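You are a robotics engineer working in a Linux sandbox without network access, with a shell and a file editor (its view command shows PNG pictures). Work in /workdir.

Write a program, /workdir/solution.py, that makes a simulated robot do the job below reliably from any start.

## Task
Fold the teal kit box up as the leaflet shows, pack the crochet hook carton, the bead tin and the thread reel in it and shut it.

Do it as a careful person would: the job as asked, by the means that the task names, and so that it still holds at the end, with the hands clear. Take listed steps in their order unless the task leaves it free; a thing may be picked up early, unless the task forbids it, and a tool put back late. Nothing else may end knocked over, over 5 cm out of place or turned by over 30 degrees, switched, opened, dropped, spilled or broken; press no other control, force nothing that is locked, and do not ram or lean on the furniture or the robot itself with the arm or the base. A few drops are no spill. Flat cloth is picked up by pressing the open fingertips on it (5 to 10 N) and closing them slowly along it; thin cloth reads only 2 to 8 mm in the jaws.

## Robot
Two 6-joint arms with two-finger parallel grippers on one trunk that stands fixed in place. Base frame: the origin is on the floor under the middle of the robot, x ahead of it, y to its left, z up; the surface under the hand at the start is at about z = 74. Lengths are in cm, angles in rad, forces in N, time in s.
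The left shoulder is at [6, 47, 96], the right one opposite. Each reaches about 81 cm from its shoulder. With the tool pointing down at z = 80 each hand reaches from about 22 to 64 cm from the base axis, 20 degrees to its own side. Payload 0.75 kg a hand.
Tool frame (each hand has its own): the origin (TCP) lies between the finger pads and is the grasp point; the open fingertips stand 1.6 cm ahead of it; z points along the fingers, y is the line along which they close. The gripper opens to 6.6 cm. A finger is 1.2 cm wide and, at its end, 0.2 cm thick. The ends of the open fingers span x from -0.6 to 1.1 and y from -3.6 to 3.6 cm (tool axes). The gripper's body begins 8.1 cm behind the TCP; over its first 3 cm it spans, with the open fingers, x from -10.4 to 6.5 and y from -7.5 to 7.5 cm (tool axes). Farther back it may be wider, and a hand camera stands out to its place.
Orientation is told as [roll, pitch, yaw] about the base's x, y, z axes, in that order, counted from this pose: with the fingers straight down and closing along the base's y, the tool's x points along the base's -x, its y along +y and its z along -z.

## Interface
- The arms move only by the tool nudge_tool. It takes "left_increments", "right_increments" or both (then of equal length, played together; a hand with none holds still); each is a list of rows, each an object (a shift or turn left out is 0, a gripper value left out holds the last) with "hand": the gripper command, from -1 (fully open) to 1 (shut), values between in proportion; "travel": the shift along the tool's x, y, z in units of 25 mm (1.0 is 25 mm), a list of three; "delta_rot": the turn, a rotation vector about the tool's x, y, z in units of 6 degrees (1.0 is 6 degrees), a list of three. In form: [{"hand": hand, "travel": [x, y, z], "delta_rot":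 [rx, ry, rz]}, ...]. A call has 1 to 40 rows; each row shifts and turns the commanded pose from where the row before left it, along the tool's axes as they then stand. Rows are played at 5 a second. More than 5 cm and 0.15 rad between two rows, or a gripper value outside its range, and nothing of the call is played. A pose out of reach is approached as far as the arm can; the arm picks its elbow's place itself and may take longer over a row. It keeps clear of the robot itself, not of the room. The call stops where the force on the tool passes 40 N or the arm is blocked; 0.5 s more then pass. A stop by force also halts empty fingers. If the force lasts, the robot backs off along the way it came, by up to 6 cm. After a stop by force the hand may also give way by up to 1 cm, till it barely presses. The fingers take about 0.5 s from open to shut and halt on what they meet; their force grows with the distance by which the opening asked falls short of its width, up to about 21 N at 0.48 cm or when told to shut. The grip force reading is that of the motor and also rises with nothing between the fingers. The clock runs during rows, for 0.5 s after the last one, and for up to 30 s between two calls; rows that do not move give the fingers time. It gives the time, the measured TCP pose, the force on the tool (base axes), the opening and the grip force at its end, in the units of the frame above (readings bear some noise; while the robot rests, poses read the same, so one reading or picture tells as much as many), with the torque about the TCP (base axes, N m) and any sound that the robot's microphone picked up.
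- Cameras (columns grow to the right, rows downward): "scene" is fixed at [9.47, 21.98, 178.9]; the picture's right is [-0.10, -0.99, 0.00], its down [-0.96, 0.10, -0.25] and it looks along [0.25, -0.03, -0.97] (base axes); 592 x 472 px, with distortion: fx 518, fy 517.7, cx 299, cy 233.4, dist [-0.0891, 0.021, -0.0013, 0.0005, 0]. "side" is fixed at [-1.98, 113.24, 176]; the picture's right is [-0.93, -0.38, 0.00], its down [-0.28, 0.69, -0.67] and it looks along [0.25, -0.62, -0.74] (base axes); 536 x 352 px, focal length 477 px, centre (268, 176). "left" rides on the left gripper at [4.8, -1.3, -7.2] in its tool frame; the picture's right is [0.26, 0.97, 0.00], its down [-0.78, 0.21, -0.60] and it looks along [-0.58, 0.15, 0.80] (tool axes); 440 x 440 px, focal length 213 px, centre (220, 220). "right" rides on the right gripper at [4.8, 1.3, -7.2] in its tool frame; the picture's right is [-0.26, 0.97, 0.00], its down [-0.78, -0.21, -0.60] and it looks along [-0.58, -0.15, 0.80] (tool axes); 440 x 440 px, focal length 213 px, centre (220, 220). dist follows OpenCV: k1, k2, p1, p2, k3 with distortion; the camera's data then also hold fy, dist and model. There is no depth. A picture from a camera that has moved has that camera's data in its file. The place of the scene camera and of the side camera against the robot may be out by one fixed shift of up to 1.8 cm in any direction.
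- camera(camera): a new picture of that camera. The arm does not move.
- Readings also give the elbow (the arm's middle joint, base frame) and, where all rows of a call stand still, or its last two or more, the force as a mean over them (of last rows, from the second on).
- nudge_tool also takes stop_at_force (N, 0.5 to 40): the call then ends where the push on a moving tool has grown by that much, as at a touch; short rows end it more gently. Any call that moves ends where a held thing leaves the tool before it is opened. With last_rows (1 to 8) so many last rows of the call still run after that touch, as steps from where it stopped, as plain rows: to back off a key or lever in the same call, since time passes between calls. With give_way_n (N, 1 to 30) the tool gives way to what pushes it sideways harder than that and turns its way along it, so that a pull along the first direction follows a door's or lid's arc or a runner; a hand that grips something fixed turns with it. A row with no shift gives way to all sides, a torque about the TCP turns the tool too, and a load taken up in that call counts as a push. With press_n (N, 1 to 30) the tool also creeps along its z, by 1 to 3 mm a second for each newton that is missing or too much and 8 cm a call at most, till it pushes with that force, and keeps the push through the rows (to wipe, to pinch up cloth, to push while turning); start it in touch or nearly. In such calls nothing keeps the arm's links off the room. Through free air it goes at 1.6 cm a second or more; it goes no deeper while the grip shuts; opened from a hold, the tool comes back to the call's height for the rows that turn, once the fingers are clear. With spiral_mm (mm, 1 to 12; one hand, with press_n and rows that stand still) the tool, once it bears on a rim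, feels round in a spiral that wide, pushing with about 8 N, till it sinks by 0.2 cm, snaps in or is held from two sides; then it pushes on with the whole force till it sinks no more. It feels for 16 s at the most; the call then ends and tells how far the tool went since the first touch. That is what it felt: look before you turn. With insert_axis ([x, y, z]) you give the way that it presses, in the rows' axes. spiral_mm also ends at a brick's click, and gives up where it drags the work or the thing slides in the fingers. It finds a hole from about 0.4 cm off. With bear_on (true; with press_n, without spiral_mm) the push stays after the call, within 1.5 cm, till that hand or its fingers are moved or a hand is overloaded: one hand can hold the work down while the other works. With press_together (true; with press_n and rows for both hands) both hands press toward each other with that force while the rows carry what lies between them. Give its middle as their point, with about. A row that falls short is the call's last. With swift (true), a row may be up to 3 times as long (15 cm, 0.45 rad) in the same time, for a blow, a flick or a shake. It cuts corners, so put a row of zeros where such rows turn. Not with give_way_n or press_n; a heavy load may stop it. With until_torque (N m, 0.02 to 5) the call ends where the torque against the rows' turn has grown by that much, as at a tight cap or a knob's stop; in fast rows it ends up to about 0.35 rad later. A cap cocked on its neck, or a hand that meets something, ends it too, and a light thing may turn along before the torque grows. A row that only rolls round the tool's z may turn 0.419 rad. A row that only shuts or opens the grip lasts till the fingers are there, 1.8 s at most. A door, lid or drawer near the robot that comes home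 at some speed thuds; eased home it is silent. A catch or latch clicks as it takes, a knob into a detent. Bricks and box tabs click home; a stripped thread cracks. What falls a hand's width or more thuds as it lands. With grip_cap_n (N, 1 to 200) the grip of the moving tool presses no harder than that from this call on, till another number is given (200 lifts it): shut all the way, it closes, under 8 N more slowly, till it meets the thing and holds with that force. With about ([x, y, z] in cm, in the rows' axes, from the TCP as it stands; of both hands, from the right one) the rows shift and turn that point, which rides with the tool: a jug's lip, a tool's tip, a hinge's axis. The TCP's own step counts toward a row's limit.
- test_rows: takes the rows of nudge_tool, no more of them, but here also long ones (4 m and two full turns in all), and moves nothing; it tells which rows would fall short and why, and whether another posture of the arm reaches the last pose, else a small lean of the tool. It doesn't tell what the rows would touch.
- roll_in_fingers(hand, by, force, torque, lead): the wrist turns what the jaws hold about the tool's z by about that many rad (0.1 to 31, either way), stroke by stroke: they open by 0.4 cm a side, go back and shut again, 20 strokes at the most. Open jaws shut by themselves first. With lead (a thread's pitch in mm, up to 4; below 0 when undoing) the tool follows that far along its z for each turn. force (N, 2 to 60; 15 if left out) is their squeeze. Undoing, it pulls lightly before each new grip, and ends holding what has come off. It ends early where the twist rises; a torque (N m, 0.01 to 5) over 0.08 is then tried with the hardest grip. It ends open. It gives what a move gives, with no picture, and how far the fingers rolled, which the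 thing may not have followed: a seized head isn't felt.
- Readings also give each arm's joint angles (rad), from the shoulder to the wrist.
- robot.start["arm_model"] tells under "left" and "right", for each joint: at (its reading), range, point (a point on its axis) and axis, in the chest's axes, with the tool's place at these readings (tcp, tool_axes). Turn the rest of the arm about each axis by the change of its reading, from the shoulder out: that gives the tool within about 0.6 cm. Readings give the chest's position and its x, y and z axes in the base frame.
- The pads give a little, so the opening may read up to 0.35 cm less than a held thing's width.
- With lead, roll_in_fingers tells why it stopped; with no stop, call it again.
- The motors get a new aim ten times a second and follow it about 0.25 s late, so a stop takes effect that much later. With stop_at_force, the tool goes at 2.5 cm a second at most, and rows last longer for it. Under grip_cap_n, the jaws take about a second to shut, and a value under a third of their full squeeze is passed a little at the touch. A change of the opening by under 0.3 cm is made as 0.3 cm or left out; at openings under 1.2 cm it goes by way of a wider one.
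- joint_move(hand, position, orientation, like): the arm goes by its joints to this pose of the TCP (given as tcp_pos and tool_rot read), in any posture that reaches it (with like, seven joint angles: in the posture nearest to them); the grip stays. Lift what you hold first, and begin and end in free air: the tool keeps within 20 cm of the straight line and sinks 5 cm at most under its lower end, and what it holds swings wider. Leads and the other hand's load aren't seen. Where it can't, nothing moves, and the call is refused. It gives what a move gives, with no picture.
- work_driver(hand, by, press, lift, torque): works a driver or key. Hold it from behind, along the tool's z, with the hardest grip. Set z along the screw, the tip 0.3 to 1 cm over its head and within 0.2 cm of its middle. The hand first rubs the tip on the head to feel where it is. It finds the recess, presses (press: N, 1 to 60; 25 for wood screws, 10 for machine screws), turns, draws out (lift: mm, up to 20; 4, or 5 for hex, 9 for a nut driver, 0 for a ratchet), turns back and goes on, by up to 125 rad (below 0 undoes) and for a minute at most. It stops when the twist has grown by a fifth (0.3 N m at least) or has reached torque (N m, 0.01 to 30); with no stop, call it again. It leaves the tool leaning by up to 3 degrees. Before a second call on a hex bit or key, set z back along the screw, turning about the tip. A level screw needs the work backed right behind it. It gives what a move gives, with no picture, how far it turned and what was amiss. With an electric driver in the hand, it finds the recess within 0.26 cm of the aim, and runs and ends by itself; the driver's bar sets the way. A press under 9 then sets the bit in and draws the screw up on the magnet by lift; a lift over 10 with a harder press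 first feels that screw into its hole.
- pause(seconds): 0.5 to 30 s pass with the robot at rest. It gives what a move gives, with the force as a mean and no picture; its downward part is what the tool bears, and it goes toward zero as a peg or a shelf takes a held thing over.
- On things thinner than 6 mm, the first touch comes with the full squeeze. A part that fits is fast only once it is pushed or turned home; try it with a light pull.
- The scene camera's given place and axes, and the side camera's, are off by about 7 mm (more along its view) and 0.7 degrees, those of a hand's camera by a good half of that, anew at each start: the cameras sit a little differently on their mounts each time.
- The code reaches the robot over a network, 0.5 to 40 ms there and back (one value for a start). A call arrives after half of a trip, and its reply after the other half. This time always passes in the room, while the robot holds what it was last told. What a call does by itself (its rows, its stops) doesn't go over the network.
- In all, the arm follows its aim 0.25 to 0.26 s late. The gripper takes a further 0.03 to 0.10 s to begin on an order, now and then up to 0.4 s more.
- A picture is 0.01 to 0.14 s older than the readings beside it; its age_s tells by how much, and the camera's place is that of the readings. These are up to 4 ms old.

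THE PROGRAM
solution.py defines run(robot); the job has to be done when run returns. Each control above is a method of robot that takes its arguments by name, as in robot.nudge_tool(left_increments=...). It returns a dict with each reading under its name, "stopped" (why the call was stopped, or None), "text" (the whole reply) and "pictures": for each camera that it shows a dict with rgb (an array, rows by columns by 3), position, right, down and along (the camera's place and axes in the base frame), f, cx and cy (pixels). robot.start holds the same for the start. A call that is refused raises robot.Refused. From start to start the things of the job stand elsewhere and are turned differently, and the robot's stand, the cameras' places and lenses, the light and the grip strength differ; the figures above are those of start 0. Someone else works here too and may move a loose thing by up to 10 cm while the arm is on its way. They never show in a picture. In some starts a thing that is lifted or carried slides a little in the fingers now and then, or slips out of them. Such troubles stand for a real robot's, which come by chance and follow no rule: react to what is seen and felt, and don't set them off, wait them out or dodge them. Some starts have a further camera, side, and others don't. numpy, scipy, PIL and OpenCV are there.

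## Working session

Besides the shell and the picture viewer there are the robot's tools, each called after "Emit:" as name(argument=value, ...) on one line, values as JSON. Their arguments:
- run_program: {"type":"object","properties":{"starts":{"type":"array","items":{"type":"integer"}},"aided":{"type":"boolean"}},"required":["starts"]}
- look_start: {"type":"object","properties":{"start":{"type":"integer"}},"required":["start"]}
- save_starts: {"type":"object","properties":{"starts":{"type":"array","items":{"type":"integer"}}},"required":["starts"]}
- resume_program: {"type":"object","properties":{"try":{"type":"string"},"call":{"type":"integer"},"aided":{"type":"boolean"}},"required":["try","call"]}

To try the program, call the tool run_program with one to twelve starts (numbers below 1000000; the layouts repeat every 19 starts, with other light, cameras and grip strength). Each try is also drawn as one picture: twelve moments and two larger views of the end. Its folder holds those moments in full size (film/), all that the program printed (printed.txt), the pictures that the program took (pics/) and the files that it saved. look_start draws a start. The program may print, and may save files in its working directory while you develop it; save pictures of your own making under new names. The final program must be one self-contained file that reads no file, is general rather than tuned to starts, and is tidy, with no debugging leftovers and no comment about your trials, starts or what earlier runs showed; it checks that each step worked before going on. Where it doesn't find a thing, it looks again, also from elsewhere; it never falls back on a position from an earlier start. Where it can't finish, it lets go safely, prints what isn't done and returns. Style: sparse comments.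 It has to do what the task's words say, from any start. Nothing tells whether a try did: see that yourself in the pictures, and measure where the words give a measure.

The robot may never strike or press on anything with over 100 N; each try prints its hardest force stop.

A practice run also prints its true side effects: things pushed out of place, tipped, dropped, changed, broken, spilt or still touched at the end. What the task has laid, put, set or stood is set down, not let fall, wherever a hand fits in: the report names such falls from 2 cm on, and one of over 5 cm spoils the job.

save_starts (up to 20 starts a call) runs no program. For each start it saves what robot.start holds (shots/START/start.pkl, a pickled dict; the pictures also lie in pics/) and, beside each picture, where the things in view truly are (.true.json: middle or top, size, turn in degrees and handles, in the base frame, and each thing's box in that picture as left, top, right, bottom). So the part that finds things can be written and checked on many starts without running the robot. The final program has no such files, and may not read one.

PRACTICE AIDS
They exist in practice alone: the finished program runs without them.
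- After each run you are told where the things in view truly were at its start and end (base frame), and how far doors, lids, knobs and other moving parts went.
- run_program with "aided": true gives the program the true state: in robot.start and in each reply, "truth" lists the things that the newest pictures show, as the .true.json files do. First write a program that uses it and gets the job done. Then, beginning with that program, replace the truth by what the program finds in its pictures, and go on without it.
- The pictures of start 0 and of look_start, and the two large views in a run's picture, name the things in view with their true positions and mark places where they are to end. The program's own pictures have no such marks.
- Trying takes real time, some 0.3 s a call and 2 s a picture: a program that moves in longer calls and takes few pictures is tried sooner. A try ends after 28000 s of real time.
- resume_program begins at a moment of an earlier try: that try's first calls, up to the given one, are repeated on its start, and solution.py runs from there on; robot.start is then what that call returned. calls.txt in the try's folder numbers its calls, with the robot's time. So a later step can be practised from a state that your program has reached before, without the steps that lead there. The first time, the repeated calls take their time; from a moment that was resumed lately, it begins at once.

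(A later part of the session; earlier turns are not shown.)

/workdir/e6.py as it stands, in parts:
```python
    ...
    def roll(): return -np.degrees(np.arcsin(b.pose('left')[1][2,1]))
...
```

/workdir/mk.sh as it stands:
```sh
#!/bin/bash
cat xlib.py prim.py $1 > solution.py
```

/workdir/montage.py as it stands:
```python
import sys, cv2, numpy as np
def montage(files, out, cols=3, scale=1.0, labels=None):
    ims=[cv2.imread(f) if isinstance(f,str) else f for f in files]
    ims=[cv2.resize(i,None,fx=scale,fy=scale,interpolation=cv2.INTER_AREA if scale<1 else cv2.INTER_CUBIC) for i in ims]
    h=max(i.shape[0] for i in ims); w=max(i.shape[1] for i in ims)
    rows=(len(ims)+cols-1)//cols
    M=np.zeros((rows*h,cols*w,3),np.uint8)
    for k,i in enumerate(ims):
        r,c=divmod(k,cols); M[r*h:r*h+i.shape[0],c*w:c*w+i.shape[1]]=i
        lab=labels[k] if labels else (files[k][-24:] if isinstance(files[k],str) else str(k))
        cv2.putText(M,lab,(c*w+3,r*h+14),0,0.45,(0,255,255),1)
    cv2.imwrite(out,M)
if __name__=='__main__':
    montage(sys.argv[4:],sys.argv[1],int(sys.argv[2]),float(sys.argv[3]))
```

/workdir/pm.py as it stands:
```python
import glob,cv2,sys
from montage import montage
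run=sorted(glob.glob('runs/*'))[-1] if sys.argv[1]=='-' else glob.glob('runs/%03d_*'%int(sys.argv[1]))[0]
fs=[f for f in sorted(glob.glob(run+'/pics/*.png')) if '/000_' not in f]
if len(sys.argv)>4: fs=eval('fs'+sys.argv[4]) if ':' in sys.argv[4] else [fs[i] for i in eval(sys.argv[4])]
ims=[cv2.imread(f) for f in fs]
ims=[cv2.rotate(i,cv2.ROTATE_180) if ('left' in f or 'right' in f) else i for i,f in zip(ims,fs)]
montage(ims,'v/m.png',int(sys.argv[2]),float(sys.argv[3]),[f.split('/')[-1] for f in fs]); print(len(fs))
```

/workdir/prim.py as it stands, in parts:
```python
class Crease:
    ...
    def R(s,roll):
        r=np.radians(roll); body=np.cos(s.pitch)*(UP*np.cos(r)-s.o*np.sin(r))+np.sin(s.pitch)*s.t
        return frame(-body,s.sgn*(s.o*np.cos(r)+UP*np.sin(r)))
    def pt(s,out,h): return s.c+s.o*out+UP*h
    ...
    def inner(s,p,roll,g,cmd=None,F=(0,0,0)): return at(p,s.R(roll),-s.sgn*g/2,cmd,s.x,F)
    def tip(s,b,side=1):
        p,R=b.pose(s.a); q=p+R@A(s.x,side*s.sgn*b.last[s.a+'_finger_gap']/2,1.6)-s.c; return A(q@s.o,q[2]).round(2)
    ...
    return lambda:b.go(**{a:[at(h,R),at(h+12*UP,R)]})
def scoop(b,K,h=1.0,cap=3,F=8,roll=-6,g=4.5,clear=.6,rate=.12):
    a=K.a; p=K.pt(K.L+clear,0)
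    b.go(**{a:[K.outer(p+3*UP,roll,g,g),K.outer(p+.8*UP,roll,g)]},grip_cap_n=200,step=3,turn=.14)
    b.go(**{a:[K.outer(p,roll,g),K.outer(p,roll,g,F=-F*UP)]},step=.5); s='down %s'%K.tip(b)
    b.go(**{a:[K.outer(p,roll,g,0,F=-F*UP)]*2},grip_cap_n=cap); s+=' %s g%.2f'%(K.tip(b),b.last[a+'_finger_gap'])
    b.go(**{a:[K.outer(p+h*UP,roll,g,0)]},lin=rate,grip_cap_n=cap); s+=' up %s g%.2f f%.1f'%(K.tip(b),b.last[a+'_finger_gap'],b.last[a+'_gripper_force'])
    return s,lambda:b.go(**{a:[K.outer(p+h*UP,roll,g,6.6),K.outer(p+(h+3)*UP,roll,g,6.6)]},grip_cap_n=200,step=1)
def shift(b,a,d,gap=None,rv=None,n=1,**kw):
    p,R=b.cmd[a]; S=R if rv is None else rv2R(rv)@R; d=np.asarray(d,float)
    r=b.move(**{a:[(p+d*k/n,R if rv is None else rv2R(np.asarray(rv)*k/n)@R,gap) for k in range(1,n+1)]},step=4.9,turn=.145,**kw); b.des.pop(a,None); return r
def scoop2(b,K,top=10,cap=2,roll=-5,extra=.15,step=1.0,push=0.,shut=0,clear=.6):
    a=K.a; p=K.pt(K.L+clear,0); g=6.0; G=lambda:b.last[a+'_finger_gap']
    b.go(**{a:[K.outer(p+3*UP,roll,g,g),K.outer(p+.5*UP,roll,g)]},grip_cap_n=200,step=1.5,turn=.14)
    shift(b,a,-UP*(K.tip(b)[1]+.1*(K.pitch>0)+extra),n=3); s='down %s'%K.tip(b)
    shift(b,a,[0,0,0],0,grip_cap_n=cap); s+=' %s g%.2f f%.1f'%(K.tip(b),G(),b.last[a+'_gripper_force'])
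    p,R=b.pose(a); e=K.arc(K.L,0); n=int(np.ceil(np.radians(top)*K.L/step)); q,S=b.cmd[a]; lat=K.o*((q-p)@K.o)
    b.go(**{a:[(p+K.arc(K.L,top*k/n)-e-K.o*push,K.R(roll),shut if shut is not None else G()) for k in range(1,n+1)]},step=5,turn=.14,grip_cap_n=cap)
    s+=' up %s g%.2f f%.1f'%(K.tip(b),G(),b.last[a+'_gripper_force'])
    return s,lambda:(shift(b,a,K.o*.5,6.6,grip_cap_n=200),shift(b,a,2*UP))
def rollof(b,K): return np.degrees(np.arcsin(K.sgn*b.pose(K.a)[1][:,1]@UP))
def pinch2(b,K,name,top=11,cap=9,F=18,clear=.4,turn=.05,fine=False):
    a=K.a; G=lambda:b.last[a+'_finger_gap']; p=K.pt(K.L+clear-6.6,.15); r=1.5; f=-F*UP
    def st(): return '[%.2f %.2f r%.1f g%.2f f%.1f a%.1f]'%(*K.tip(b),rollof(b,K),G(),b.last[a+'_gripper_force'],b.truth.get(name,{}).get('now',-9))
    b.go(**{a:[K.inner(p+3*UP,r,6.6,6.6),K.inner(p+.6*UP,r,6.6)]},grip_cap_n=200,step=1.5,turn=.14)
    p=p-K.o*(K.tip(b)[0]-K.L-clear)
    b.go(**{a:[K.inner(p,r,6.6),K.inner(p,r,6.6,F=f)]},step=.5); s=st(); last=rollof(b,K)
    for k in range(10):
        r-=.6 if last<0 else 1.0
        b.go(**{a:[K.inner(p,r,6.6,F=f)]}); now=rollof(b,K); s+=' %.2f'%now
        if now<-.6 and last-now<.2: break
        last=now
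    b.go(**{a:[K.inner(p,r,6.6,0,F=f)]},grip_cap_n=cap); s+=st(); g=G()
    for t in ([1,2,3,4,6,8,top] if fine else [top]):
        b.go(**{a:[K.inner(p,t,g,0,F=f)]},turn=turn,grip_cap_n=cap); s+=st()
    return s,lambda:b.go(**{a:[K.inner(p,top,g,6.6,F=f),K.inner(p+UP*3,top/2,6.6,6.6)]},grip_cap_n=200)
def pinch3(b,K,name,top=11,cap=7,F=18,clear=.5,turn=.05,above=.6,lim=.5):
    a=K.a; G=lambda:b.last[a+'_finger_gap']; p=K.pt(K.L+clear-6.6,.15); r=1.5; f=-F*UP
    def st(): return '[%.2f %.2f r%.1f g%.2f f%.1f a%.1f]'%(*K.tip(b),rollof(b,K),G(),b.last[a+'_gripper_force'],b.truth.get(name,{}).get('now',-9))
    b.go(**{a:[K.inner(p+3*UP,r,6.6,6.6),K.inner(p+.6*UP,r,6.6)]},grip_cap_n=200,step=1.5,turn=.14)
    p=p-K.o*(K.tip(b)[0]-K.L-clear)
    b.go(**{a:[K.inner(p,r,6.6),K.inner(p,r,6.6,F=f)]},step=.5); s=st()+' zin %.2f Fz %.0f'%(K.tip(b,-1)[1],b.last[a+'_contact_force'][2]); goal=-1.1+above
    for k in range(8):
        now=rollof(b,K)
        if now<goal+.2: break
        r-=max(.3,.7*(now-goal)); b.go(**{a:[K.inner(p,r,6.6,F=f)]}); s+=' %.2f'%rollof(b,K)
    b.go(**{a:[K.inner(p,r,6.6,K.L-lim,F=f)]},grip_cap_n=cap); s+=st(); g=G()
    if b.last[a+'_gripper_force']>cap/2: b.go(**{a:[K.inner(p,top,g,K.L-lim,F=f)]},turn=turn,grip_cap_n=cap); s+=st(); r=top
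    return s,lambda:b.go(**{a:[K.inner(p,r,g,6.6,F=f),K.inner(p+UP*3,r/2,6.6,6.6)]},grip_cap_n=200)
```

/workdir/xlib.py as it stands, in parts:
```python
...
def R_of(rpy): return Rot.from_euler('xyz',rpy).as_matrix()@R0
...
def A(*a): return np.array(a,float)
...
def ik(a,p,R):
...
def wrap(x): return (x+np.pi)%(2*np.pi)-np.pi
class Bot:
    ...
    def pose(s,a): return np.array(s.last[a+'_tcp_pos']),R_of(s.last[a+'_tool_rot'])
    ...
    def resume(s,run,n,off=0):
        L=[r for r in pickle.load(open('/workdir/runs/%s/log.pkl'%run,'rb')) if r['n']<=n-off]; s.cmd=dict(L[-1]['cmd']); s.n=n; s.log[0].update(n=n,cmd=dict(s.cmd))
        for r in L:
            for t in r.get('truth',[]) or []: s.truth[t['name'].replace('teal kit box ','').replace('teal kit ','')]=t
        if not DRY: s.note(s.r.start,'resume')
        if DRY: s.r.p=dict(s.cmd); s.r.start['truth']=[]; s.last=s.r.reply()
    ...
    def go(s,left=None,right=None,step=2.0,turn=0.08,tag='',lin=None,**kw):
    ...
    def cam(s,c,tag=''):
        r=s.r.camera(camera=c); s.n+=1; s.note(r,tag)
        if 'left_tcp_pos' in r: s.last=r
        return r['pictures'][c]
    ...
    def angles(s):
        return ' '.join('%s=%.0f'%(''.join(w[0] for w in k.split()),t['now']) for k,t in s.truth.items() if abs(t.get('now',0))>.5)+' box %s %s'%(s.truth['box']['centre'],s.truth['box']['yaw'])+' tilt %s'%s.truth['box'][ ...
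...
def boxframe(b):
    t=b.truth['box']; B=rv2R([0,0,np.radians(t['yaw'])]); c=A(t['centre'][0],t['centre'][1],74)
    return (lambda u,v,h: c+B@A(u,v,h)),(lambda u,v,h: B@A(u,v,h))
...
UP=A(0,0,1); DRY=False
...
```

Emit:
resume_program(try="021_start5", call=5, aided=true)

```text
start 5: the program ran to its end; ended at 153 s after 102 calls; force stops 4, the hardest at 41 N; side effects: none; picture: runs/030_start5/film.png
truly, at the start (base frame, cm): teal kit box middle [46.8, 6.6, 74.1], turned -1.0 degrees; crochet hook carton middle [41.3, -33.9, 74.8], turned -35.0 degrees; teal kit box inside top [46.8, 6.7, 74.2], turned -1.0 degrees; bead tin middle [33.6, -22.1, 74.9], turned -60.0 degrees; thread reel middle [55.9, -17.4, 74.9], turned -78.0 degrees; teal kit box left side middle [35.5, 6.8, 74.1], turned to -0.0 degrees (shut 90.0, open 0.0); teal kit box left front ear middle [35.3, -4.3, 74.1], turned to -0.0 degrees (shut 90.0, open 0.0); teal kit box left back ear middle [35.7, 17.9, 74.1], turned to 0.0 degrees (shut 90.0, open 0.0); teal kit box front wall middle [46.6, -4.6, 74.1], turned to -0.0 degrees (shut 90.0, open 0.0); teal kit box inner wall middle [46.4, -10.4, 74.1], turned to -0.0 degrees (shut 90.0, open 0.0); teal kit box wall top middle [46.5, -7.5, 74.1], turned to -0.0 degrees (shut 90.0, open 0.0); teal kit box back wall middle [47.0, 17.8, 74.1], turned to -0.0 degrees (shut 90.0, open 0.0); teal kit box left lid wing middle [36.8, 29.1, 74.1], turned to 0.0 degrees (shut 90.0, open 0.0); teal kit box right side middle [58.1, 6.4, 74.1], turned to -0.0 degrees (shut 90.0, open 0.0); teal kit box lid middle [47.2, 28.6, 74.1], turned to 0.0 degrees (shut 90.0, open 0.0); teal kit box right front ear middle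 [57.8, -4.8, 74.1], turned to -0.0 degrees (shut 90.0, open 0.0)
truly, at the end (base frame, cm): teal kit box middle [53.5, 5.8, 74.1], turned -11.0 degrees; crochet hook carton middle [41.3, -33.9, 74.8], turned -35.0 degrees; teal kit box inside top [53.5, 5.9, 74.2], turned -11.0 degrees; bead tin middle [33.6, -22.1, 74.9], turned -60.0 degrees; thread reel middle [55.9, -17.4, 74.9], turned -78.0 degrees; teal kit box left lid wing middle [47.3, 29.6, 74.1], turned to 0.1 degrees (shut 90.0, open 0.0); teal kit box left back ear middle [44.4, 18.7, 74.1], turned to 0.1 degrees (shut 90.0, open 0.0); teal kit box lid middle [57.5, 27.4, 74.1], turned to 0.1 degrees (shut 90.0, open 0.0); teal kit box lid flap middle [59.4, 37.6, 74.1], turned to 0.4 degrees (shut 90.0, open 0.0); teal kit box back wall middle [55.5, 16.7, 74.1], turned to -0.2 degrees (shut 90.0, open 0.0); teal kit box left side middle [42.3, 7.8, 74.1], turned to 0.2 degrees (shut 90.0, open 0.0); teal kit box right lid wing middle [67.8, 25.8, 74.1], turned to 0.6 degrees (shut 90.0, open 0.0); teal kit box right back ear middle [66.6, 14.6, 74.2], turned to 0.7 degrees (shut 90.0, open 0.0); teal kit box right side middle [64.6, 3.7, 74.1], turned to 0.4 degrees (shut 90.0, open 0.0); teal kit box left front ear middle [40.3, -3.1, 74.1], turned to 0.2 degrees (shut 90.0, open 0.0); teal kit box front wall middle [51.4, -5.2, 74.1], turned to 0.1 degrees (shut 90.0, open 0.0)
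truly, parts that move: teal kit box left side turns from 90 (shut) to 0 (open) degrees: -0 at the start, -0.1 to 9.3 on the way, 0.2 at the end; teal kit box left front ear turns from 90 (shut) to 0 (open) degrees: -0 at the start, -0 to 0.3 on the way, 0.2 at the end; teal kit box left back ear turns from 90 (shut) to 0 (open) degrees: 0 at the start, 0 to 0.2 on the way, 0.1 at the end; teal kit box front wall turns from 90 (shut) to 0 (open) degrees: -0 at the start, -0 to 0.3 on the way, 0.1 at the end; teal kit box inner wall turns from 90 (shut) to 0 (open) degrees: -0 at the start, -0 to -0 on the way, -0 at the end; teal kit box wall top turns from 90 (shut) to 0 (open) degrees: -0 at the start, -0 to -0 on the way, -0 at the end; teal kit box back wall turns from 90 (shut) to 0 (open) degrees: -0 at the start, -0.3 to 0.2 on the way, -0.2 at the end; teal kit box left lid wing turns from 90 (shut) to 0 (open) degrees: 0 at the start, 0 to 12.2 on the way, 0.1 at the end
 0.06 -0.29 -0.69[5.80 0.01 r-0.6 g4.88 f0.0 a0.0] [41.7, 8.1] -4.0
side {'above': 1} [5.88 0.19 r1.4 g6.55 f0.1 a0.1] zin 0.03 Fz 20 0.80 0.40 0.11 -0.40[5.76 0.03 r-0.2 g5.18 f6.5 a0.3][4.39 1.03 r9.5 g5.07 f6.8 a9.3] [42.9, 7.8] -6.0
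side {'above': 0.3} [5.79 0.19 r1.4 g6.55 f0.0 a0.1] zin 0.03 Fz 21 0.57 0.00 -0.52 -0.97[6.02 -0.00 r-0.6 g5.03 f3.5 a0.0] [42.8, 8.1] -6.0
side {'cap': 9} [5.85 0.19 r1.4 g6.59 f0.0 a0.1] zin 0.03 Fz 21 0.80 -0.06 -0.29 -0.29 -0.80[6.00 0.02 r-0.5 g5.00 f1.0 a0.0] [42.3, 8.3] -6.0
side {'cap': 5} [5.93 0.20 r1.4 g6.59 f0.0 a0.1] zin 0.04 Fz 20 0.92 0.00 0.00 -0.80[5.80 0.01 r-0.5 g4.88 f0.9 a0.0] [42.0, 8.6] -6.0
side {'turn': 0.14} [5.85 0.20 r1.4 g6.59 f0.1 a0.1] zin 0.04 Fz 21 0.80 0.00 -0.23 -0.57[5.59 0.02 r-0.5 g4.92 f1.0 a0.0] [41.8, 8.6] -7.0
lid wing {} [5.18 0.19 r1.6 g6.59 f0.1 a0.4] zin 0.01 Fz 23 0.80 0.23 -0.29 -0.69[5.36 0.02 r-0.2 g4.77 f4.5 a0.3][3.33 1.06 r10.8 g4.66 f7.7 a11.4] [43.5, 8.2] -8.0
   >> 73 stopped in row 1 (left hand): the force on the tool passed its limit at 40 N (the readings are from after the stop); the commanded pose is now the measured one
lid wing {'above': 1} [5.08 0.21 r1.6 g6.59 f0.0 a0.3] zin 0.03 Fz 21 1.32 0.52 -0.17[5.29 0.06 r0.2 g5.48 f6.9 a0.3][3.68 1.15 r10.3 g5.40 f5.1 a12.2] [44.8, 7.8] -8.0
   >> 82 stopped in row 1 (left hand): the force on the tool passed its limit at 41 N (the readings are from after the stop); the commanded pose is now the measured one
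lid wing {'above': 0.3} [5.18 0.18 r1.5 g6.59 f0.0 a0.7] zin 0.01 Fz 22 0.52 -0.40 -0.57 -0.97[5.05 0.03 r-0.3 g4.48 f4.9 a0.1][2.76 1.00 r10.3 g4.44 f6.6 a10.6] [47.2, 7.3] -9.0
   >> 91 stopped in row 1 (left hand): the force on the tool passed its limit at 40 N (the readings are from after the stop); the commanded pose is now the measured one
lid wing {'cap': 9} [5.04 0.18 r1.5 g6.59 f0.1 a0.3] zin 0.01 Fz 23 0.86 0.11 -0.29 -0.57[5.07 0.01 r-0.2 g4.59 f6.8 a0.3][2.78 0.97 r10.1 g4.48 f7.4 a10.7] [49.4, 6.7] -9.0
   >> 99 stopped in row 1 (left hand): the force on the tool passed its limit at 40 N (the readings are from after the stop); the commanded pose is now the measured one
lid wing {'cap': 5} [4.98 0.15 r1.4 g6.59 f0.1 a0.7] zin -0.01 Fz 22 1.03 0.29 -0.40[5.05 0.04 r0.1 g4.77 f6.1 a0.7][3.13 1.09 r10.8 g4.74 f4.8 a11.8] [51.2, 6.3] -9.0
lid wing {'turn': 0.14} [5.19 0.19 r1.4 g6.59 f0.0 a1.2] zin 0.03 Fz 20 0.80 0.00 -0.80[4.83 0.02 r-0.2 g4.44 f7.7 a0.3][2.68 0.90 r10.1 g4.03 f0.0 a0.2] [53.5, 5.8] -11.0
```

```bash
cd /workdir
cp prim.py prim_old2.py; python3 - <<'E'
s=open('prim.py').read()
head=s[:s.index('def scoop(')]
shift=s[s.index('def shift('):s.index('def scoop2(')]
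open('prim.py','w').write(head+shift+'''def rollof(b,K): return np.degrees(np.arcsin(K.sgn*b.pose(K.a)[1][:,1]@UP))
def cycle(b,K,rest,name,F=16,top=45,goal=.2,cap=8):
    a=K.a; G=lambda:b.last[a+'_finger_gap']; f=-F*UP; r=1.5; GF=lambda:b.last[a+'_gripper_force']
    def st(): return '[%.2f %.2f r%.1f g%.2f f%.1f a%.0f]'%(*K.tip(b,-1),rollof(b,K),G(),GF(),b.truth.get(name,{}).get('now',-9))
    d=min(6.6-K.L*np.cos(np.radians(rest))-(.5 if rest<30 else .7),K.L+.3); p=K.pt(-d,.15); H=K.L*np.sin(np.radians(rest))+1.5
    b.go(**{a:[K.inner(p+(H+1)*UP,r,6.6,6.6),K.inner(p+H*UP,r,6.6)]},grip_cap_n=200,step=2.5,turn=.14)
    p=p-K.o*(K.tip(b,-1)[0]+d)
    b.go(**{a:[K.inner(p+.5*UP,r,6.6),K.inner(p,r,6.6),K.inner(p,r,6.6,F=f)]},step=1); s='d%.1f '%d+st()
    if rest<4:
        for k in range(8):
            now=rollof(b,K)
            if now<goal+.2: break
            r-=max(.3,.7*(now-goal)); b.go(**{a:[K.inner(p,r,6.6,F=f)]}); s+=' %.2f'%rollof(b,K)
    def close(r,least,cap):
        while G()>least+.3:
            g=max(least,G()-1.5); g0=G()
            if rest<20 and r<10: b.go(**{a:[K.inner(p,r,g0,max(least,K.L-.5),F=f)]},grip_cap_n=cap); return
            b.go(**{a:[K.inner(p,r,x,x,F=f) for x in np.linspace(g0,g,5)[1:]]},grip_cap_n=cap)
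            if G()>g+.3: return
    close(r,d+.4,cap); s+=st(); g=G()
    if rest<4 and GF()<cap/2: top=r
    else:
        jam=g>d+1.2; W=[]
        for t in np.linspace(r,top,10)[1:]:
            x=g if jam else d*np.cos(np.radians(t))+.4
            W.append(K.inner(p,t,x,x-1 if jam else x,F=f*(1-.3*t/45)))
        b.go(**{a:W},turn=.1,grip_cap_n=cap); s+=st(); f=f*.7
        if rest>10: close(top,.3,cap if jam else 14); s+=st()
    b.cam(a); g=G()
    b.go(**{a:[K.inner(p,top+(2-top)*k**2,x,x,F=f*(1-k/2)) for k in np.linspace(0,1,12)[1:] for x in [g+(6.6-g)*min(1,k*1.3)]]+[K.inner(p+7*UP,2,6.6)]},grip_cap_n=200,turn=.14)
    return s
''')
E
cat > e16.py <<'E'
def job(b):
    b.resume('021_start5',5); b.cam('left')
    for name,u,v,ou,ov,L,pitch in [('left side',-8.6,0,-1,0,5.4,0),('right side',8.6,2,1,0,5.4,25)]:
        for k in range(7):
            P,D=boxframe(b); K=Crease('left',P(u,v,0),D(ou,ov,0),L,pitch); rest=b.truth[name]['now'] if not DRY else [0,17,26,70,85,85,85][k]
            if rest>88: break
            s=cycle(b,K,rest,name); b.cam('left'); print(b.n,name[:1],s,b.angles())
E
./mk.sh e16.py; python3 dry.py 5 | tail -3
```

```text
14 l d0.7 [-0.70 0.15 r1.5 g6.60 f0.0 a0] 0.59 0.29[0.15 0.15 r0.3 g4.90 f0.0 a0]  box [41.8, 7.9, 74.1] -4.0 tilt 0Traceback (most recent call last):
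  File "/workdir/dry.py", line 44, in <module>
    m=Mock(st); g['run'](m); print('time',m.t,'calls',m.n)
                ~~~~~~~~^^^
  File "solution.py", line 126, in run
    try: job(b)
         ~~~^^^
  File "solution.py", line 197, in job
    s=cycle(b,K,rest,name); b.cam('left'); print(b.n,name[:1],s,b.angles())
  File "solution.py", line 187, in cycle
    if rest>10: close(top,.3,cap if jam else 14); s+=st()
                ~~~~~^^^^^^^^^^^^^^^^^^^^^^^^^^^
  File "solution.py", line 177, in close
    b.go(**{a:[K.inner(p,r,x,x,F=f) for x in np.linspace(g0,g,5)[1:]]},grip_cap_n=cap)
    ~~~~^^^^^^^^^^^^^^^^^^^^^^^^^^^^^^^^^^^^^^^^^^^^^^^^^^^^^^^^^^^^^^^^^^^^^^^^^^^^^^
  File "solution.py", line 104, in go
    if j is None or j[1]>1.21 or j[4]<.15 or j[4]>2.15 or abs(j[5])>3.0: raise RuntimeError('unreachable %s %s %s'%(a,q,j))
                                                                         ^^^^^^^^^^^^^^^^^^^^^^^^^^^^^^^^^^^^^^^^^^^^^^^^^^
RuntimeError: unreachable left [34.41530232  8.16577789 76.12989899] [-0.75259309  1.21277514  0.52250737 -0.48069233  1.83663399  0.91275341
 58.53806009]
```

```bash
cd /workdir; sed -i "s/('left side',-8.6,0,-1,0,5.4,0),('right side',8.6,2,1,0,5.4,25)/('left side',-8.6,5,-1,0,5.4,0),('right side',8.6,5,1,0,5.4,20)/" e16.py; ./mk.sh e16.py; python3 dry.py 5 | tail -3 | cut -c1-200
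```

```text
   [29] clear 99.0 low 1.2 l d56 q6 0.8..1.7 q7 0.8..1.0
35 l d1.2 [-1.24 0.15 r1.5 g6.60 f0.0 a0][-1.24 0.15 r1.5 g1.65 f0.0 a0][-1.24 0.15 r45.0 g1.28 f0.0 a0][-1.24 0.15 r45.0 g0.30 f0.0 a0]  box [41.8, 7.9, 74.1] -4.0 tilt 0
   [36] clear 99.0 low 1.4 l d58 q6 1.8..1.9 q7 1.0..1.0Traceback (most recent call last):
  File "/workdir/dry.py", line 44, in <module>
    m=Mock(st); g['run'](m); print('time',m.t,'calls',m.n)
                ~~~~~~~~^^^
  File "solution.py", line 126, in run
    try: job(b)
         ~~~^^^
  File "solution.py", line 197, in job
    s=cycle(b,K,rest,name); b.cam('left'); print(b.n,name[:1],s,b.angles())
  File "solution.py", line 187, in cycle
    if rest>10: close(top,.3,cap if jam else 14); s+=st()
                ~~~~~^^^^^^^^^^^^^^^^^^^^^^^^^^^
  File "solution.py", line 177, in close
    b.go(**{a:[K.inner(p,r,x,x,F=f) for x in np.linspace(g0,g,5)[1:]]},grip_cap_n=cap)
    ~~~~^^^^^^^^^^^^^^^^^^^^^^^^^^^^^^^^^^^^^^^^^^^^^^^^^^^^^^^^^^^^^^^^^^^^^^^^^^^^^^
  File "solution.py", line 104, in go
    if j is None or j[1]>1.21 or j[4]<.15 or j[4]>2.15 or abs(j[5])>3.0: raise RuntimeError('unreachable %s %s %s'%(a,q,j))
                                                                         ^^^^^^^^^^^^^^^^^^^^^^^^^^^^^^^^^^^^^^^^^^^^^^^^^^
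RuntimeError: unreachable left [38.23362482 12.91098426 75.77616041] [-0.64789953  1.21267075  0.53536311 -0.41592314  1.86751314  1.01011828
 58.43625939]
```

Emit:
resume_program(try="021_start5", call=5, aided=true)

```text
start 5: the program crashed; ended at 102 s after 65 calls; force stops 1, the hardest at 40 N; side effects: kit box is still touched; kit box left side is still touched; picture: runs/031_start5/film.png
truly, at the start (base frame, cm): teal kit box middle [46.8, 6.6, 74.1], turned -1.0 degrees; crochet hook carton middle [41.3, -33.9, 74.8], turned -35.0 degrees; teal kit box inside top [46.8, 6.7, 74.2], turned -1.0 degrees; bead tin middle [33.6, -22.1, 74.9], turned -60.0 degrees; thread reel middle [55.9, -17.4, 74.9], turned -78.0 degrees; teal kit box left side middle [35.5, 6.8, 74.1], turned to -0.0 degrees (shut 90.0, open 0.0); teal kit box left front ear middle [35.3, -4.3, 74.1], turned to -0.0 degrees (shut 90.0, open 0.0); teal kit box left back ear middle [35.7, 17.9, 74.1], turned to 0.0 degrees (shut 90.0, open 0.0); teal kit box front wall middle [46.6, -4.6, 74.1], turned to -0.0 degrees (shut 90.0, open 0.0); teal kit box inner wall middle [46.4, -10.4, 74.1], turned to -0.0 degrees (shut 90.0, open 0.0); teal kit box wall top middle [46.5, -7.5, 74.1], turned to -0.0 degrees (shut 90.0, open 0.0); teal kit box back wall middle [47.0, 17.8, 74.1], turned to -0.0 degrees (shut 90.0, open 0.0); teal kit box left lid wing middle [36.8, 29.1, 74.1], turned to 0.0 degrees (shut 90.0, open 0.0); teal kit box right side middle [58.1, 6.4, 74.1], turned to -0.0 degrees (shut 90.0, open 0.0); teal kit box lid middle [47.2, 28.6, 74.1], turned to 0.0 degrees (shut 90.0, open 0.0); teal kit box right front ear middle [57.8, -4.8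, 74.1], turned to -0.0 degrees (shut 90.0, open 0.0)
truly, at the end (base frame, cm): teal kit box middle [46.2, 9.4, 74.1], turned -2.0 degrees; crochet hook carton middle [41.3, -33.9, 74.8], turned -35.0 degrees; teal kit box inside top [46.2, 9.5, 74.2], turned -2.0 degrees; bead tin middle [33.6, -22.1, 74.9], turned -60.0 degrees; thread reel middle [55.9, -17.4, 74.9], turned -78.0 degrees; teal kit box left side middle [37.3, 9.7, 76.8], turned to 83.4 degrees (shut 90.0, open 0.0); teal kit box left back ear middle [37.6, 20.8, 76.7], turned to -0.8 degrees (shut 90.0, open 0.0); teal kit box back wall middle [46.6, 20.5, 74.1], turned to 0.1 degrees (shut 90.0, open 0.0); teal kit box left front ear middle [36.9, -1.5, 76.8], turned to -0.5 degrees (shut 90.0, open 0.0); teal kit box front wall middle [45.8, -1.8, 74.1], turned to 0.2 degrees (shut 90.0, open 0.0); teal kit box left lid wing middle [36.5, 32.0, 74.1], turned to 0.1 degrees (shut 90.0, open 0.0); teal kit box right side middle [57.5, 9.0, 74.1], turned to 0.4 degrees (shut 90.0, open 0.0); teal kit box lid middle [46.9, 31.3, 74.1], turned to -0.1 degrees (shut 90.0, open 0.0); teal kit box right back ear middle [57.8, 20.1, 74.1], turned to 0.1 degrees (shut 90.0, open 0.0); teal kit box wall top middle [45.7, -4.7, 74.1], turned to -0.1 degrees (shut 90.0, open 0.0); teal kit box inner wall middle [45.6, -7.6, 74.1], turned to -0.1 degrees (shut 90.0, open 0.0)
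truly, parts that move: teal kit box left side turns from 90 (shut) to 0 (open) degrees: -0 at the start, -0 to 130.8 on the way, 83.4 at the end; teal kit box left front ear turns from 90 (shut) to 0 (open) degrees: -0 at the start, -0.7 to 0.4 on the way, -0.5 at the end; teal kit box left back ear turns from 90 (shut) to 0 (open) degrees: 0 at the start, -0.8 to 0.2 on the way, -0.8 at the end; teal kit box front wall turns from 90 (shut) to 0 (open) degrees: -0 at the start, -0 to 0.3 on the way, 0.2 at the end; teal kit box inner wall turns from 90 (shut) to 0 (open) degrees: -0 at the start, -0.1 to -0 on the way, -0.1 at the end; teal kit box wall top turns from 90 (shut) to 0 (open) degrees: -0 at the start, -0.1 to -0 on the way, -0.1 at the end; teal kit box back wall turns from 90 (shut) to 0 (open) degrees: -0 at the start, -0 to 0.4 on the way, 0.1 at the end; teal kit box left lid wing turns from 90 (shut) to 0 (open) degrees: 0 at the start, 0 to 0.1 on the way, 0.1 at the end
16 l d0.7 [-0.63 0.03 r1.6 g6.59 f0.1 a0] 0.92 0.57 0.29[0.59 0.03 r0.3 g5.03 f5.6 a0][-0.94 0.67 r41.2 g4.03 f0.0 a0]  box [42.9, 8.4, 74.1] -2.0 tilt 0
26 l d0.7 [-0.68 0.04 r1.6 g6.44 f0.1 a0] 0.92 0.63 0.23[0.10 0.05 r0.3 g5.48 f5.2 a0][-1.11 0.69 r41.2 g4.29 f0.1 a0]  box [43.9, 8.8, 74.1] 0.0 tilt 0
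36 l d0.7 [-0.91 0.07 r1.5 g6.51 f0.2 a0] 0.92 0.69 0.29[-0.29 0.05 r0.2 g5.88 f4.6 a0][-1.13 0.70 r41.3 g4.70 f0.1 a1] ls=1 box [44.3, 8.9, 74.1] -1.0 tilt 0
47 l d0.7 [-0.74 0.03 r1.5 g6.55 f0.0 a1] 1.32 0.40 0.40 -0.17[0.41 0.05 r-0.0 g5.25 f5.1 a2][-1.50 0.81 r41.1 g4.92 f8.1 a41] ls=13 box [44.8, 8.9, 74.1] -1.0 tilt 0
   >> 52 stopped in row 4 (left hand): the force on the tool passed its limit at 40 N (the readings are from after the stop); the commanded pose is now the measured one
55 l d0.8 [-0.84 0.04 r1.5 g6.47 f0.2 a13][-0.67 0.07 r1.5 g5.74 f8.4 a13][-1.51 0.67 r41.6 g5.22 f7.1 a57][-1.71 0.79 r42.6 g4.85 f4.9 a55] ls=26 box [45.5, 9.3, 74.1] -1.0 tilt 0
   >> 63 stopped in row 4 (left hand): the held thing left the tool; the commanded pose is now the measured one
66 l d1.3 [-1.15 0.02 r1.2 g6.51 f0.0 a26][-1.04 0.09 r1.4 g1.81 f0.1 a76][-2.05 0.71 r40.6 g1.26 f0.1 a118][-1.73 0.77 r42.3 g0.33 f1.9 a131] ls=72 lbe=-1 box [46.4, 9.3, 74.1] -2.0 tilt 0
Traceback (most recent call last):
  File "solution.py", line 126, in run
    try: job(b)
         ~~~^^^
  File "solution.py", line 197, in job
    s=cycle(b,K,rest,name); b.cam('left'); print(b.n,name[:1],s,b.angles())
  File "solution.py", line 186, in cycle
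    b.go(**{a:W},turn=.1,grip_cap_n=cap); s+=st(); f=f*.7
    ~~~~^^^^^^^^^^^^^^^^^^^^^^^^^^^^^^^^
  File "solution.py", line 104, in go
    if j is None or j[1]>1.21 or j[4]<.15 or j[4]>2.15 or abs(j[5])>3.0: raise RuntimeError('unreachable %s %s %s'%(a,q,j))
                                                                         ^^^^^^^^^^^^^^^^^^^^^^^^^^^^^^^^^^^^^^^^^^^^^^^^^^
RuntimeError: unreachable left [42.13422188 14.20185959 76.54006862] [-0.59592374  1.24562178  0.40031162 -0.37069379  1.896834    0.99928169
 59.38439524]
```

```bash
cd /workdir; python3 - <<'E'
from xlib import *
for r in pickle.load(open('runs/031_start5/log.pkl','rb')):
    if (r['n'] in range(8,17) or r['n']>=57) and 'left_tcp_pos' in r:
        p=np.array(r['left_tcp_pos']);R=R_of(r['left_tool_rot']); g=r['left_finger_gap']; q,S=r['cmd']['left']
        print(r['n'],r['time_s'],p.round(2),(q-p).round(2),np.degrees(Rot.from_matrix(S@R.T).as_rotvec()).round(1),g,r['left_contact_force'],r['left_moment'],(wrap(ik('left',q,S)-ik('left',p,R)))[:6].round(3))
E
python3 pm.py - 4 0.8 "[1,7,9,11]"
```

```text
8 15.8 [30.95 13.58 75.72] [-0.74  1.29 -1.87] [ 2.4  1.6 -0.1] 6.59 [3.6, -5.8, 19.1] [0.26, -0.47, 0.07] [ 0.003  0.037  0.019  0.006 -0.005  0.001]
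9 16.5 [30.8  13.66 75.68] [-0.59  0.55 -0.49] [0.9 0.7 0.3] 6.59 [9.6, -9.4, 4.1] [0.17, -0.1, -0.07] [-0.003  0.003  0.018 -0.002 -0.001 -0.007]
10 17.2 [30.72 13.68 75.69] [-0.44  0.38 -0.32] [0.7 0.3 0.1] 6.59 [9.6, -8.8, 2.7] [0.24, -0.06, -0.02] [-0.004  0.001  0.014  0.004 -0.002 -0.01 ]
11 17.9 [30.71 13.69 75.67] [-0.4   0.37 -0.32] [0.8 0.2 0.1] 6.59 [8.3, -8.6, 2.6] [0.19, -0.05, 0.03] [-0.005  0.002  0.012  0.009 -0.    -0.014]
12 20.9 [30.48 13.7  75.64] [-0.13  0.35 -0.29] [0.5 0.2 0.2] 5.03 [5.3, -8.1, 4.7] [0.26, -0.06, -0.08] [ 0.001  0.004  0.007  0.004 -0.001 -0.005]
13 23.2 [34.01 12.99 77.2 ] [ 0.55  1.25 -1.93] [2.3 0.4 0.7] 4.03 [-15.0, 5.2, 19.3] [-0.04, -0.32, -0.03] [ 0.019  0.045 -0.014  0.025 -0.002 -0.008]
15 27.6 [31.02 13.24 83.12] [ 0.27 -0.35  1.08] [-1.1 -1.1 -0.2] 6.47 [0.4, 1.2, -6.5] [-0.25, -0.14, 0.02] [-0.002 -0.023 -0.005  0.005  0.001 -0.001]
57 81.1 [34.92 14.58 75.69] [-0.8   1.04 -1.96] [2.2 2.2 0.1] 6.51 [1.3, -4.8, 16.3] [0.24, -0.26, 0.05] [ 0.004  0.042  0.008 -0.004  0.004  0.005]
58 82.5 [35.51 14.57 75.72] [-0.27  0.65 -1.7 ] [1.6 1.6 0.2] 5.18 [-7.7, 5.4, 17.4] [0.28, -0.31, 0.11] [ 0.006  0.043 -0.008 -0.002  0.004  0.004]
59 83.8 [36.12 14.53 75.72] [-0.23  0.68 -1.74] [1.2 1.7 0.2] 3.92 [-7.2, 5.3, 17.3] [0.2, -0.22, 0.11] [ 0.01   0.043 -0.006 -0.009  0.     0.013]
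60 85.1 [36.85 14.52 75.73] [-0.34  0.68 -1.8 ] [1.3 1.8 0.2] 2.41 [-9.4, 8.0, 16.7] [-0.24, -0.47, 0.09] [ 0.008  0.043 -0.004 -0.008  0.     0.009]
61 86.4 [37.16 14.49 75.71] [-0.27  0.7  -1.8 ] [1.3 1.9 0.2] 1.81 [-9.8, 8.1, 17.9] [-0.19, -0.48, 0.06] [ 0.01   0.044 -0.008 -0.009  0.004  0.012]
62 88.8 [39.59 14.09 76.33] [ 0.25  1.12 -2.45] [1.9 1.1 1. ] 1.26 [-19.3, 8.4, 23.7] [-0.05, -0.26, 0.02] [ 0.017  0.061 -0.028  0.014  0.    -0.007]
63 91.0 [39.66 14.1  76.06] [0. 0. 0.] [0. 0. 0.] 0.33 [5.6, -4.1, 2.1] [-0.02, -0.26, 0.05] [0. 0. 0. 0. 0. 0.]
65 95.0 [35.   14.17 83.2 ] [ 0.36 -0.46  1.12] [-1.4 -0.5 -0.2] 6.59 [0.9, 1.2, -7.6] [-0.25, -0.17, 0.04] [ 0.004 -0.017 -0.014 -0.011  0.007  0.013]
67 96.1 [38.63 14.67 82.62] [ 0.13 -0.02 -0.85] [ 0.3  0.9 -0.1] 6.59 [-4.1, 3.3, 3.3] [0.21, 0.21, -0.02] [ 0.005  0.027 -0.016 -0.008  0.005  0.011]
68 99.1 [39.17 14.69 75.68] [-1.01  0.94 -2.13] [ 2.   2.7 -0.1] 6.59 [6.4, -6.8, 17.1] [0.24, -0.46, 0.06] [ 0.002  0.043  0.008 -0.009  0.006  0.01 ]
69 100.4 [39.77 14.65 75.73] [-0.52  0.62 -1.87] [1.4 2.1 0.2] 5.14 [-9.1, 7.6, 15.0] [-0.09, -0.71, 0.03] [ 0.005  0.043 -0.006 -0.009  0.006  0.008]
70 102.3 [39.99 14.65 75.71] [-0.5   0.6  -1.86] [1.4 1.9 0.3] 4.55 [-5.6, 2.5, 15.4] [0.22, -0.27, 0.04] [ 0.004  0.042 -0.005 -0.006  0.004  0.003]
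4
```

View /workdir/v/m.png

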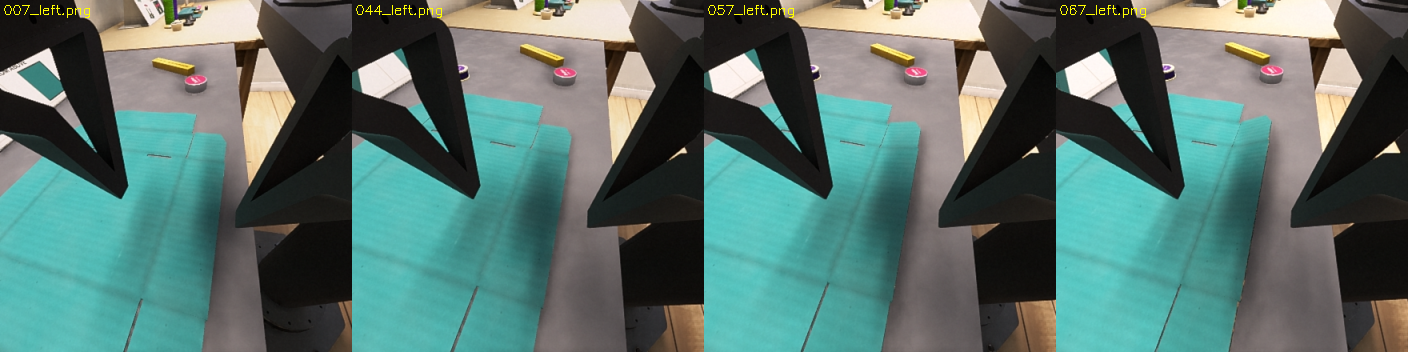

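```bash
cd /workdir
python3 - <<'E'
import json,glob
for k in range(19):
    T={}
    for f in glob.glob(f'shots/{k}/pics/*.true.json'):
        for t in json.load(open(f))['things']: T[t['name']]=t
    g=lambda n:('%5.1f %5.1f %4.0f'%(*T[n]['centre'][:2],T[n].get('yaw',0)) if n in T else ' '*16)
    print('%2d'%k,'|'.join(g(n) for n in ('teal kit box','kit box leaflet','crochet hook carton','bead tin','thread reel')),T.get('kit box leaflet',{}).get('size'))
E
```

```text
 0  35.4  33.7   17| 64.5  41.1  -90| 38.2 -11.5  -20| 29.8  -0.2  -77| 52.9  10.4 -125 [42.0, 19.3, 26.5]
 1  35.8  16.9   11|                | 33.2 -21.2   -4| 35.0 -11.1  -81| 45.2  -8.0  -93 None
 2  46.5   6.9   -5|                | 48.7 -27.4   29| 43.2 -17.1  -57| 59.7 -13.8  -64 None
 3  38.4  22.2   19|                | 36.2 -20.3  -15| 29.8 -10.9  -96| 38.3  -8.7  -57 None
 4  43.5  23.8  -20|                | 39.6 -14.7    4| 33.0  -0.7 -108| 46.8  -2.3  -85 None
 5  46.8   6.6   -1|                | 41.3 -33.9  -35| 33.6 -22.1  -60| 55.9 -17.4  -78 None
 6  38.8  19.3  -35|                | 39.6 -18.6   -3| 29.3  -2.3 -103| 38.6  -4.8  -60 None
 7  45.0  18.6    3|                | 50.2 -17.2   13| 37.2 -10.7  -88| 50.9  -6.4 -121 None
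 8  44.6  20.3    4|                | 44.6 -14.8   -8| 28.6  -8.7  -98| 32.6  -1.0  -67 None
 9  43.1  23.8   25|                | 39.1 -11.4   -7| 39.0  -1.9 -103| 53.9  -0.1 -122 None
10  47.3  21.6    9|                | 46.5 -18.3  -16| 31.2  -8.3  -99| 49.9  -4.6 -127 None
11  47.6  15.3   19|                | 45.4 -16.0  -11| 24.9  -7.3  -88| 39.7  -7.4  -57 None
12  40.7  21.8  -29|                | 37.8 -15.2    5| 33.2  -7.0  -76| 40.3  -6.9  -70 None
13  36.1  18.3  -15|                | 41.5 -16.4   21| 32.0  -7.1  -87| 51.9  -3.5 -118 None
14  34.4  15.1   21|                | 45.4 -18.5    8| 26.7  -6.0 -105| 49.6  -8.3  -97 None
15  43.2  16.1   18|                | 42.6 -19.0   20| 29.5   0.0 -104| 38.6  -8.1  -57 None
16  47.1  24.0  -21|                | 38.8 -11.5  -11| 30.9  -1.8 -125| 54.5  -2.9 -121 None
17  32.4  20.2   14|                | 41.7 -21.4   16| 31.1 -11.0 -107| 39.8  -3.4  -62 None
18  39.8  16.4  -24|                | 32.7 -15.6   10| 30.2  -4.6 -109| 43.8 -11.7  -85 None
```

```bash
cd /workdir
python3 - <<'E'
s=open('prim.py').read()
s=s[:s.index('def cycle(')]+'''def slack(a,W):
    J=[ik(a,w[0],w[1]) for w in W]
    if any(j is None for j in J): return -9
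    return min(min(57.5-j[6],(j[4]-.25)*10,(2.1-j[4])*10,(2.9-abs(j[5]))*10) for j in J)
def crease(a,c,o,L):
    best=None
    for pitch in (0,10,20,30):
        K=Crease(a,c,o,L,pitch); m=slack(a,[K.inner(K.pt(-d,0),r,g) for d,r,g in ((.5,0,6.6),(.5,20,5),(.5,45,5),(4.5,45,.5),(4.5,0,6.6))])
        if m>0: return K
        if best is None or m>best[0]: best=m,K
    return best[1]
def cycle(b,K,rest,name,F=17,top=45,goal=-.25,cap=7,dmax=4.3):
    a=K.a; G=lambda:b.last[a+'_finger_gap']; f=-F*UP; r=1.5; GF=lambda:b.last[a+'_gripper_force']; flat=rest<4
    def st(): return '[%.2f %.2f r%.1f g%.2f f%.1f a%.0f]'%(*K.tip(b,-1),rollof(b,K),G(),GF(),b.truth.get(name,{}).get('now',-9))
    d=min(6.6-K.L*np.cos(np.radians(rest))-(.5 if rest<30 else .7),dmax); p=K.pt(-d,.15); H=K.L*np.sin(np.radians(rest))+1.2
    b.go(**{a:[K.inner(p+(H+1.5)*UP,r,6.6,6.6),K.inner(p+H*UP,r,6.6)]},grip_cap_n=200,step=2.5,turn=.14)
    p=p-K.o*(K.tip(b,-1)[0]+d)
    b.go(**{a:[K.inner(p+.5*UP,r,6.6),K.inner(p,r,6.6),K.inner(p,r,6.6,F=f)]},step=1); s='p%.0f d%.1f '%(np.degrees(K.pitch),d)+st()
    if flat:
        for k in range(8):
            now=rollof(b,K)
            if now<goal+.2: break
            r-=max(.25,.65*(now-goal)); b.go(**{a:[K.inner(p,r,6.6,F=f)]})
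        s+=' %.2f'%rollof(b,K)
    def close(r,least,cap):
        while G()>least+.3:
            g=max(least,G()-1.5); g0=G()
            b.go(**{a:[K.inner(p,r,x,x,F=f) for x in np.linspace(g0,g,5)[1:]]},grip_cap_n=cap)
            if G()>g+.3 or DRY and rest<20: return
    if rest<20:
        b.go(**{a:[K.inner(p,r,6.6,K.L*np.cos(np.radians(rest))-.7,F=f)]},grip_cap_n=cap); p=p+K.o*(6.6-G())/2
    else: close(r,d+.4,8)
    s+=st(); g=G()
    if flat and GF()<cap/2: top=r
    else:
        jam=g>d+1.2; W=[]
        for t in [t for t in ([2,4,6,9,12,15,19,24,29,34,40] if flat else np.linspace(r,top,10)[1:]) if t<=top]:
            x=g if jam else d*np.cos(np.radians(t))+.4
            W.append(K.inner(p,t,x,x-1 if jam else x,F=f*(1-.3*t/45)))
        top=t; b.go(**{a:W},turn=.12,grip_cap_n=cap if jam else 12); s+=st(); f=f*.7
        if rest>10: close(top,.3,cap if jam else 14); s+=st()
    g=G()
    b.go(**{a:[K.inner(p,top+(2-top)*k**2,x,x,F=f*(1-k)) for k in np.linspace(0,1,10)[1:] for x in [g+(6.6-g)*min(1,k*1.3)]]+[K.inner(p+7*UP,2,6.6)]},grip_cap_n=200,turn=.14,step=3)
    return s
FLAPS={'left side':(-8.6,2,-1,0,5.4),'right side':(8.6,3,1,0,5.4),'inner wall':(-1,-14.1,0,-1,5.5),'left lid wing':(-8.25,23.5,-1,0,4.75),'right lid wing':(8.25,23.5,1,0,4.75),'lid flap':(0,30.1,0,1,4.65)}
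def fold(b,name,want=80,a='left'):
    u,v,ou,ov,L=FLAPS[name]
    for k in range(10):
        P,D=boxframe(b); K=crease(a,P(u,v,0),D(ou,ov,0),L)
        if k==0: b.go(**{a:[(b.pose(a)[0]*A(1,1,0)+UP*max(85,b.pose(a)[0][2]),b.pose(a)[1]),K.inner(K.pt(0,9),2,6.6,6.6)]},step=4,turn=.14); b.cam(a); P,D=boxframe(b); K=crease(a,P(u,v,0),D(ou,ov,0),L)
        rest=b.truth[name]['now']+(b.truth['wall top']['now'] if name=='inner wall' else 0) if not DRY else [0,17,26,70,85][k]
        if rest>want: return True
        s=cycle(b,K,rest,name); b.cam(a); print(b.n,s,b.angles())
'''
open('prim.py','w').write(s)
E
cat > e16.py <<'E'
def job(b):
    for name in ('left side','right side','inner wall'): print(name); fold(b,name,want=72 if name=='inner wall' else 80)
E
./mk.sh e16.py; python3 dry.py 8 | tail -22 | cut -c1-150
```

```text
53 p0 d0.9 [-0.93 0.15 r1.5 g6.60 f0.0 a-0][0.14 0.18 r1.5 g4.46 f0.0 a-0][0.49 0.50 r45.0 g3.46 f0.0 a-0][0.14 0.15 r45.0 g1.96 f0.0 a-0]  box [44.6,
   [60] clear 99.0 low 1.2 l d50 q6 0.4..0.9 q7 -0.7..1.0
   [61] clear 99.0 low 0.9 l d40 q6 0.5..0.5 q7 -0.8..-0.8
   [62] clear 99.0 low 1.3 l d54 q6 0.4..1.2 q7 -0.7..1.0
63 p0 d1.2 [-1.24 0.15 r1.5 g6.60 f0.0 a-0][-1.24 0.15 r1.5 g1.65 f0.0 a-0][-1.24 0.15 r45.0 g1.28 f0.0 a-0][-1.24 0.15 r45.0 g0.30 f0.0 a-0]  box [44
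   [69] clear 99.0 low 1.4 l d38 q6 0.5..0.5 q7 -0.8..-0.8
   [70] clear 99.0 low 0.9 l d38 q6 0.5..0.5 q7 -0.9..-0.8
   [71] clear 99.0 low 1.3 l d52 q6 0.4..1.1 q7 -0.8..1.0
72 p0 d4.1 [-4.06 0.15 r1.5 g6.60 f0.0 a-0][-4.06 0.15 r1.5 g4.45 f0.0 a-0][-4.06 0.15 r45.0 g3.27 f0.0 a-0][-4.06 0.15 r45.0 g0.30 f0.0 a-0]  box [44
inner wall
82 p10 d0.6 [-0.60 0.15 r1.5 g6.60 f0.0 a-0] -0.29[0.30 0.15 r-0.3 g4.80 f0.0 a-0]  box [44.6, 20.3, 74.1] 4.0 tilt 0
   [87] clear 99.0 low 1.2 l d44 q6 0.4..0.4 q7 0.7..0.7
89 p10 d0.8 [-0.84 0.15 r1.5 g6.60 f0.0 a-0][0.18 0.18 r1.5 g4.56 f0.0 a-0][0.53 0.50 r45.0 g3.56 f0.0 a-0][0.18 0.15 r45.0 g2.06 f0.0 a-0]  box [44.6
   [96] clear 99.0 low 0.9 l d52 q6 0.3..0.8 q7 -1.0..0.8
   [97] clear 99.0 low 0.6 l d43 q6 0.4..0.4 q7 0.8..0.8
   [98] clear 99.0 low 1.0 l d56 q6 0.4..1.2 q7 -1.0..0.7
99 p10 d1.2 [-1.15 0.15 r1.5 g6.60 f0.0 a-0][-1.15 0.15 r1.5 g1.56 f0.0 a-0][-1.15 0.15 r45.0 g1.22 f0.0 a-0][-1.15 0.15 r45.0 g0.30 f0.0 a-0]  box [4
   [105] clear 99.0 low 1.1 l d42 q6 0.5..0.5 q7 0.8..0.9
   [106] clear 99.0 low 0.6 l d41 q6 0.5..0.5 q7 0.9..0.9
   [107] clear 99.0 low 1.0 l d54 q6 0.4..1.1 q7 -1.0..0.9
108 p10 d4.0 [-4.02 0.15 r1.5 g6.60 f0.0 a-0][-4.02 0.15 r1.5 g4.42 f0.0 a-0][-4.02 0.15 r45.0 g3.24 f0.0 a-0][-4.02 0.15 r45.0 g0.30 f0.0 a-0]  box [
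time 156.50000000000006 calls 108
```

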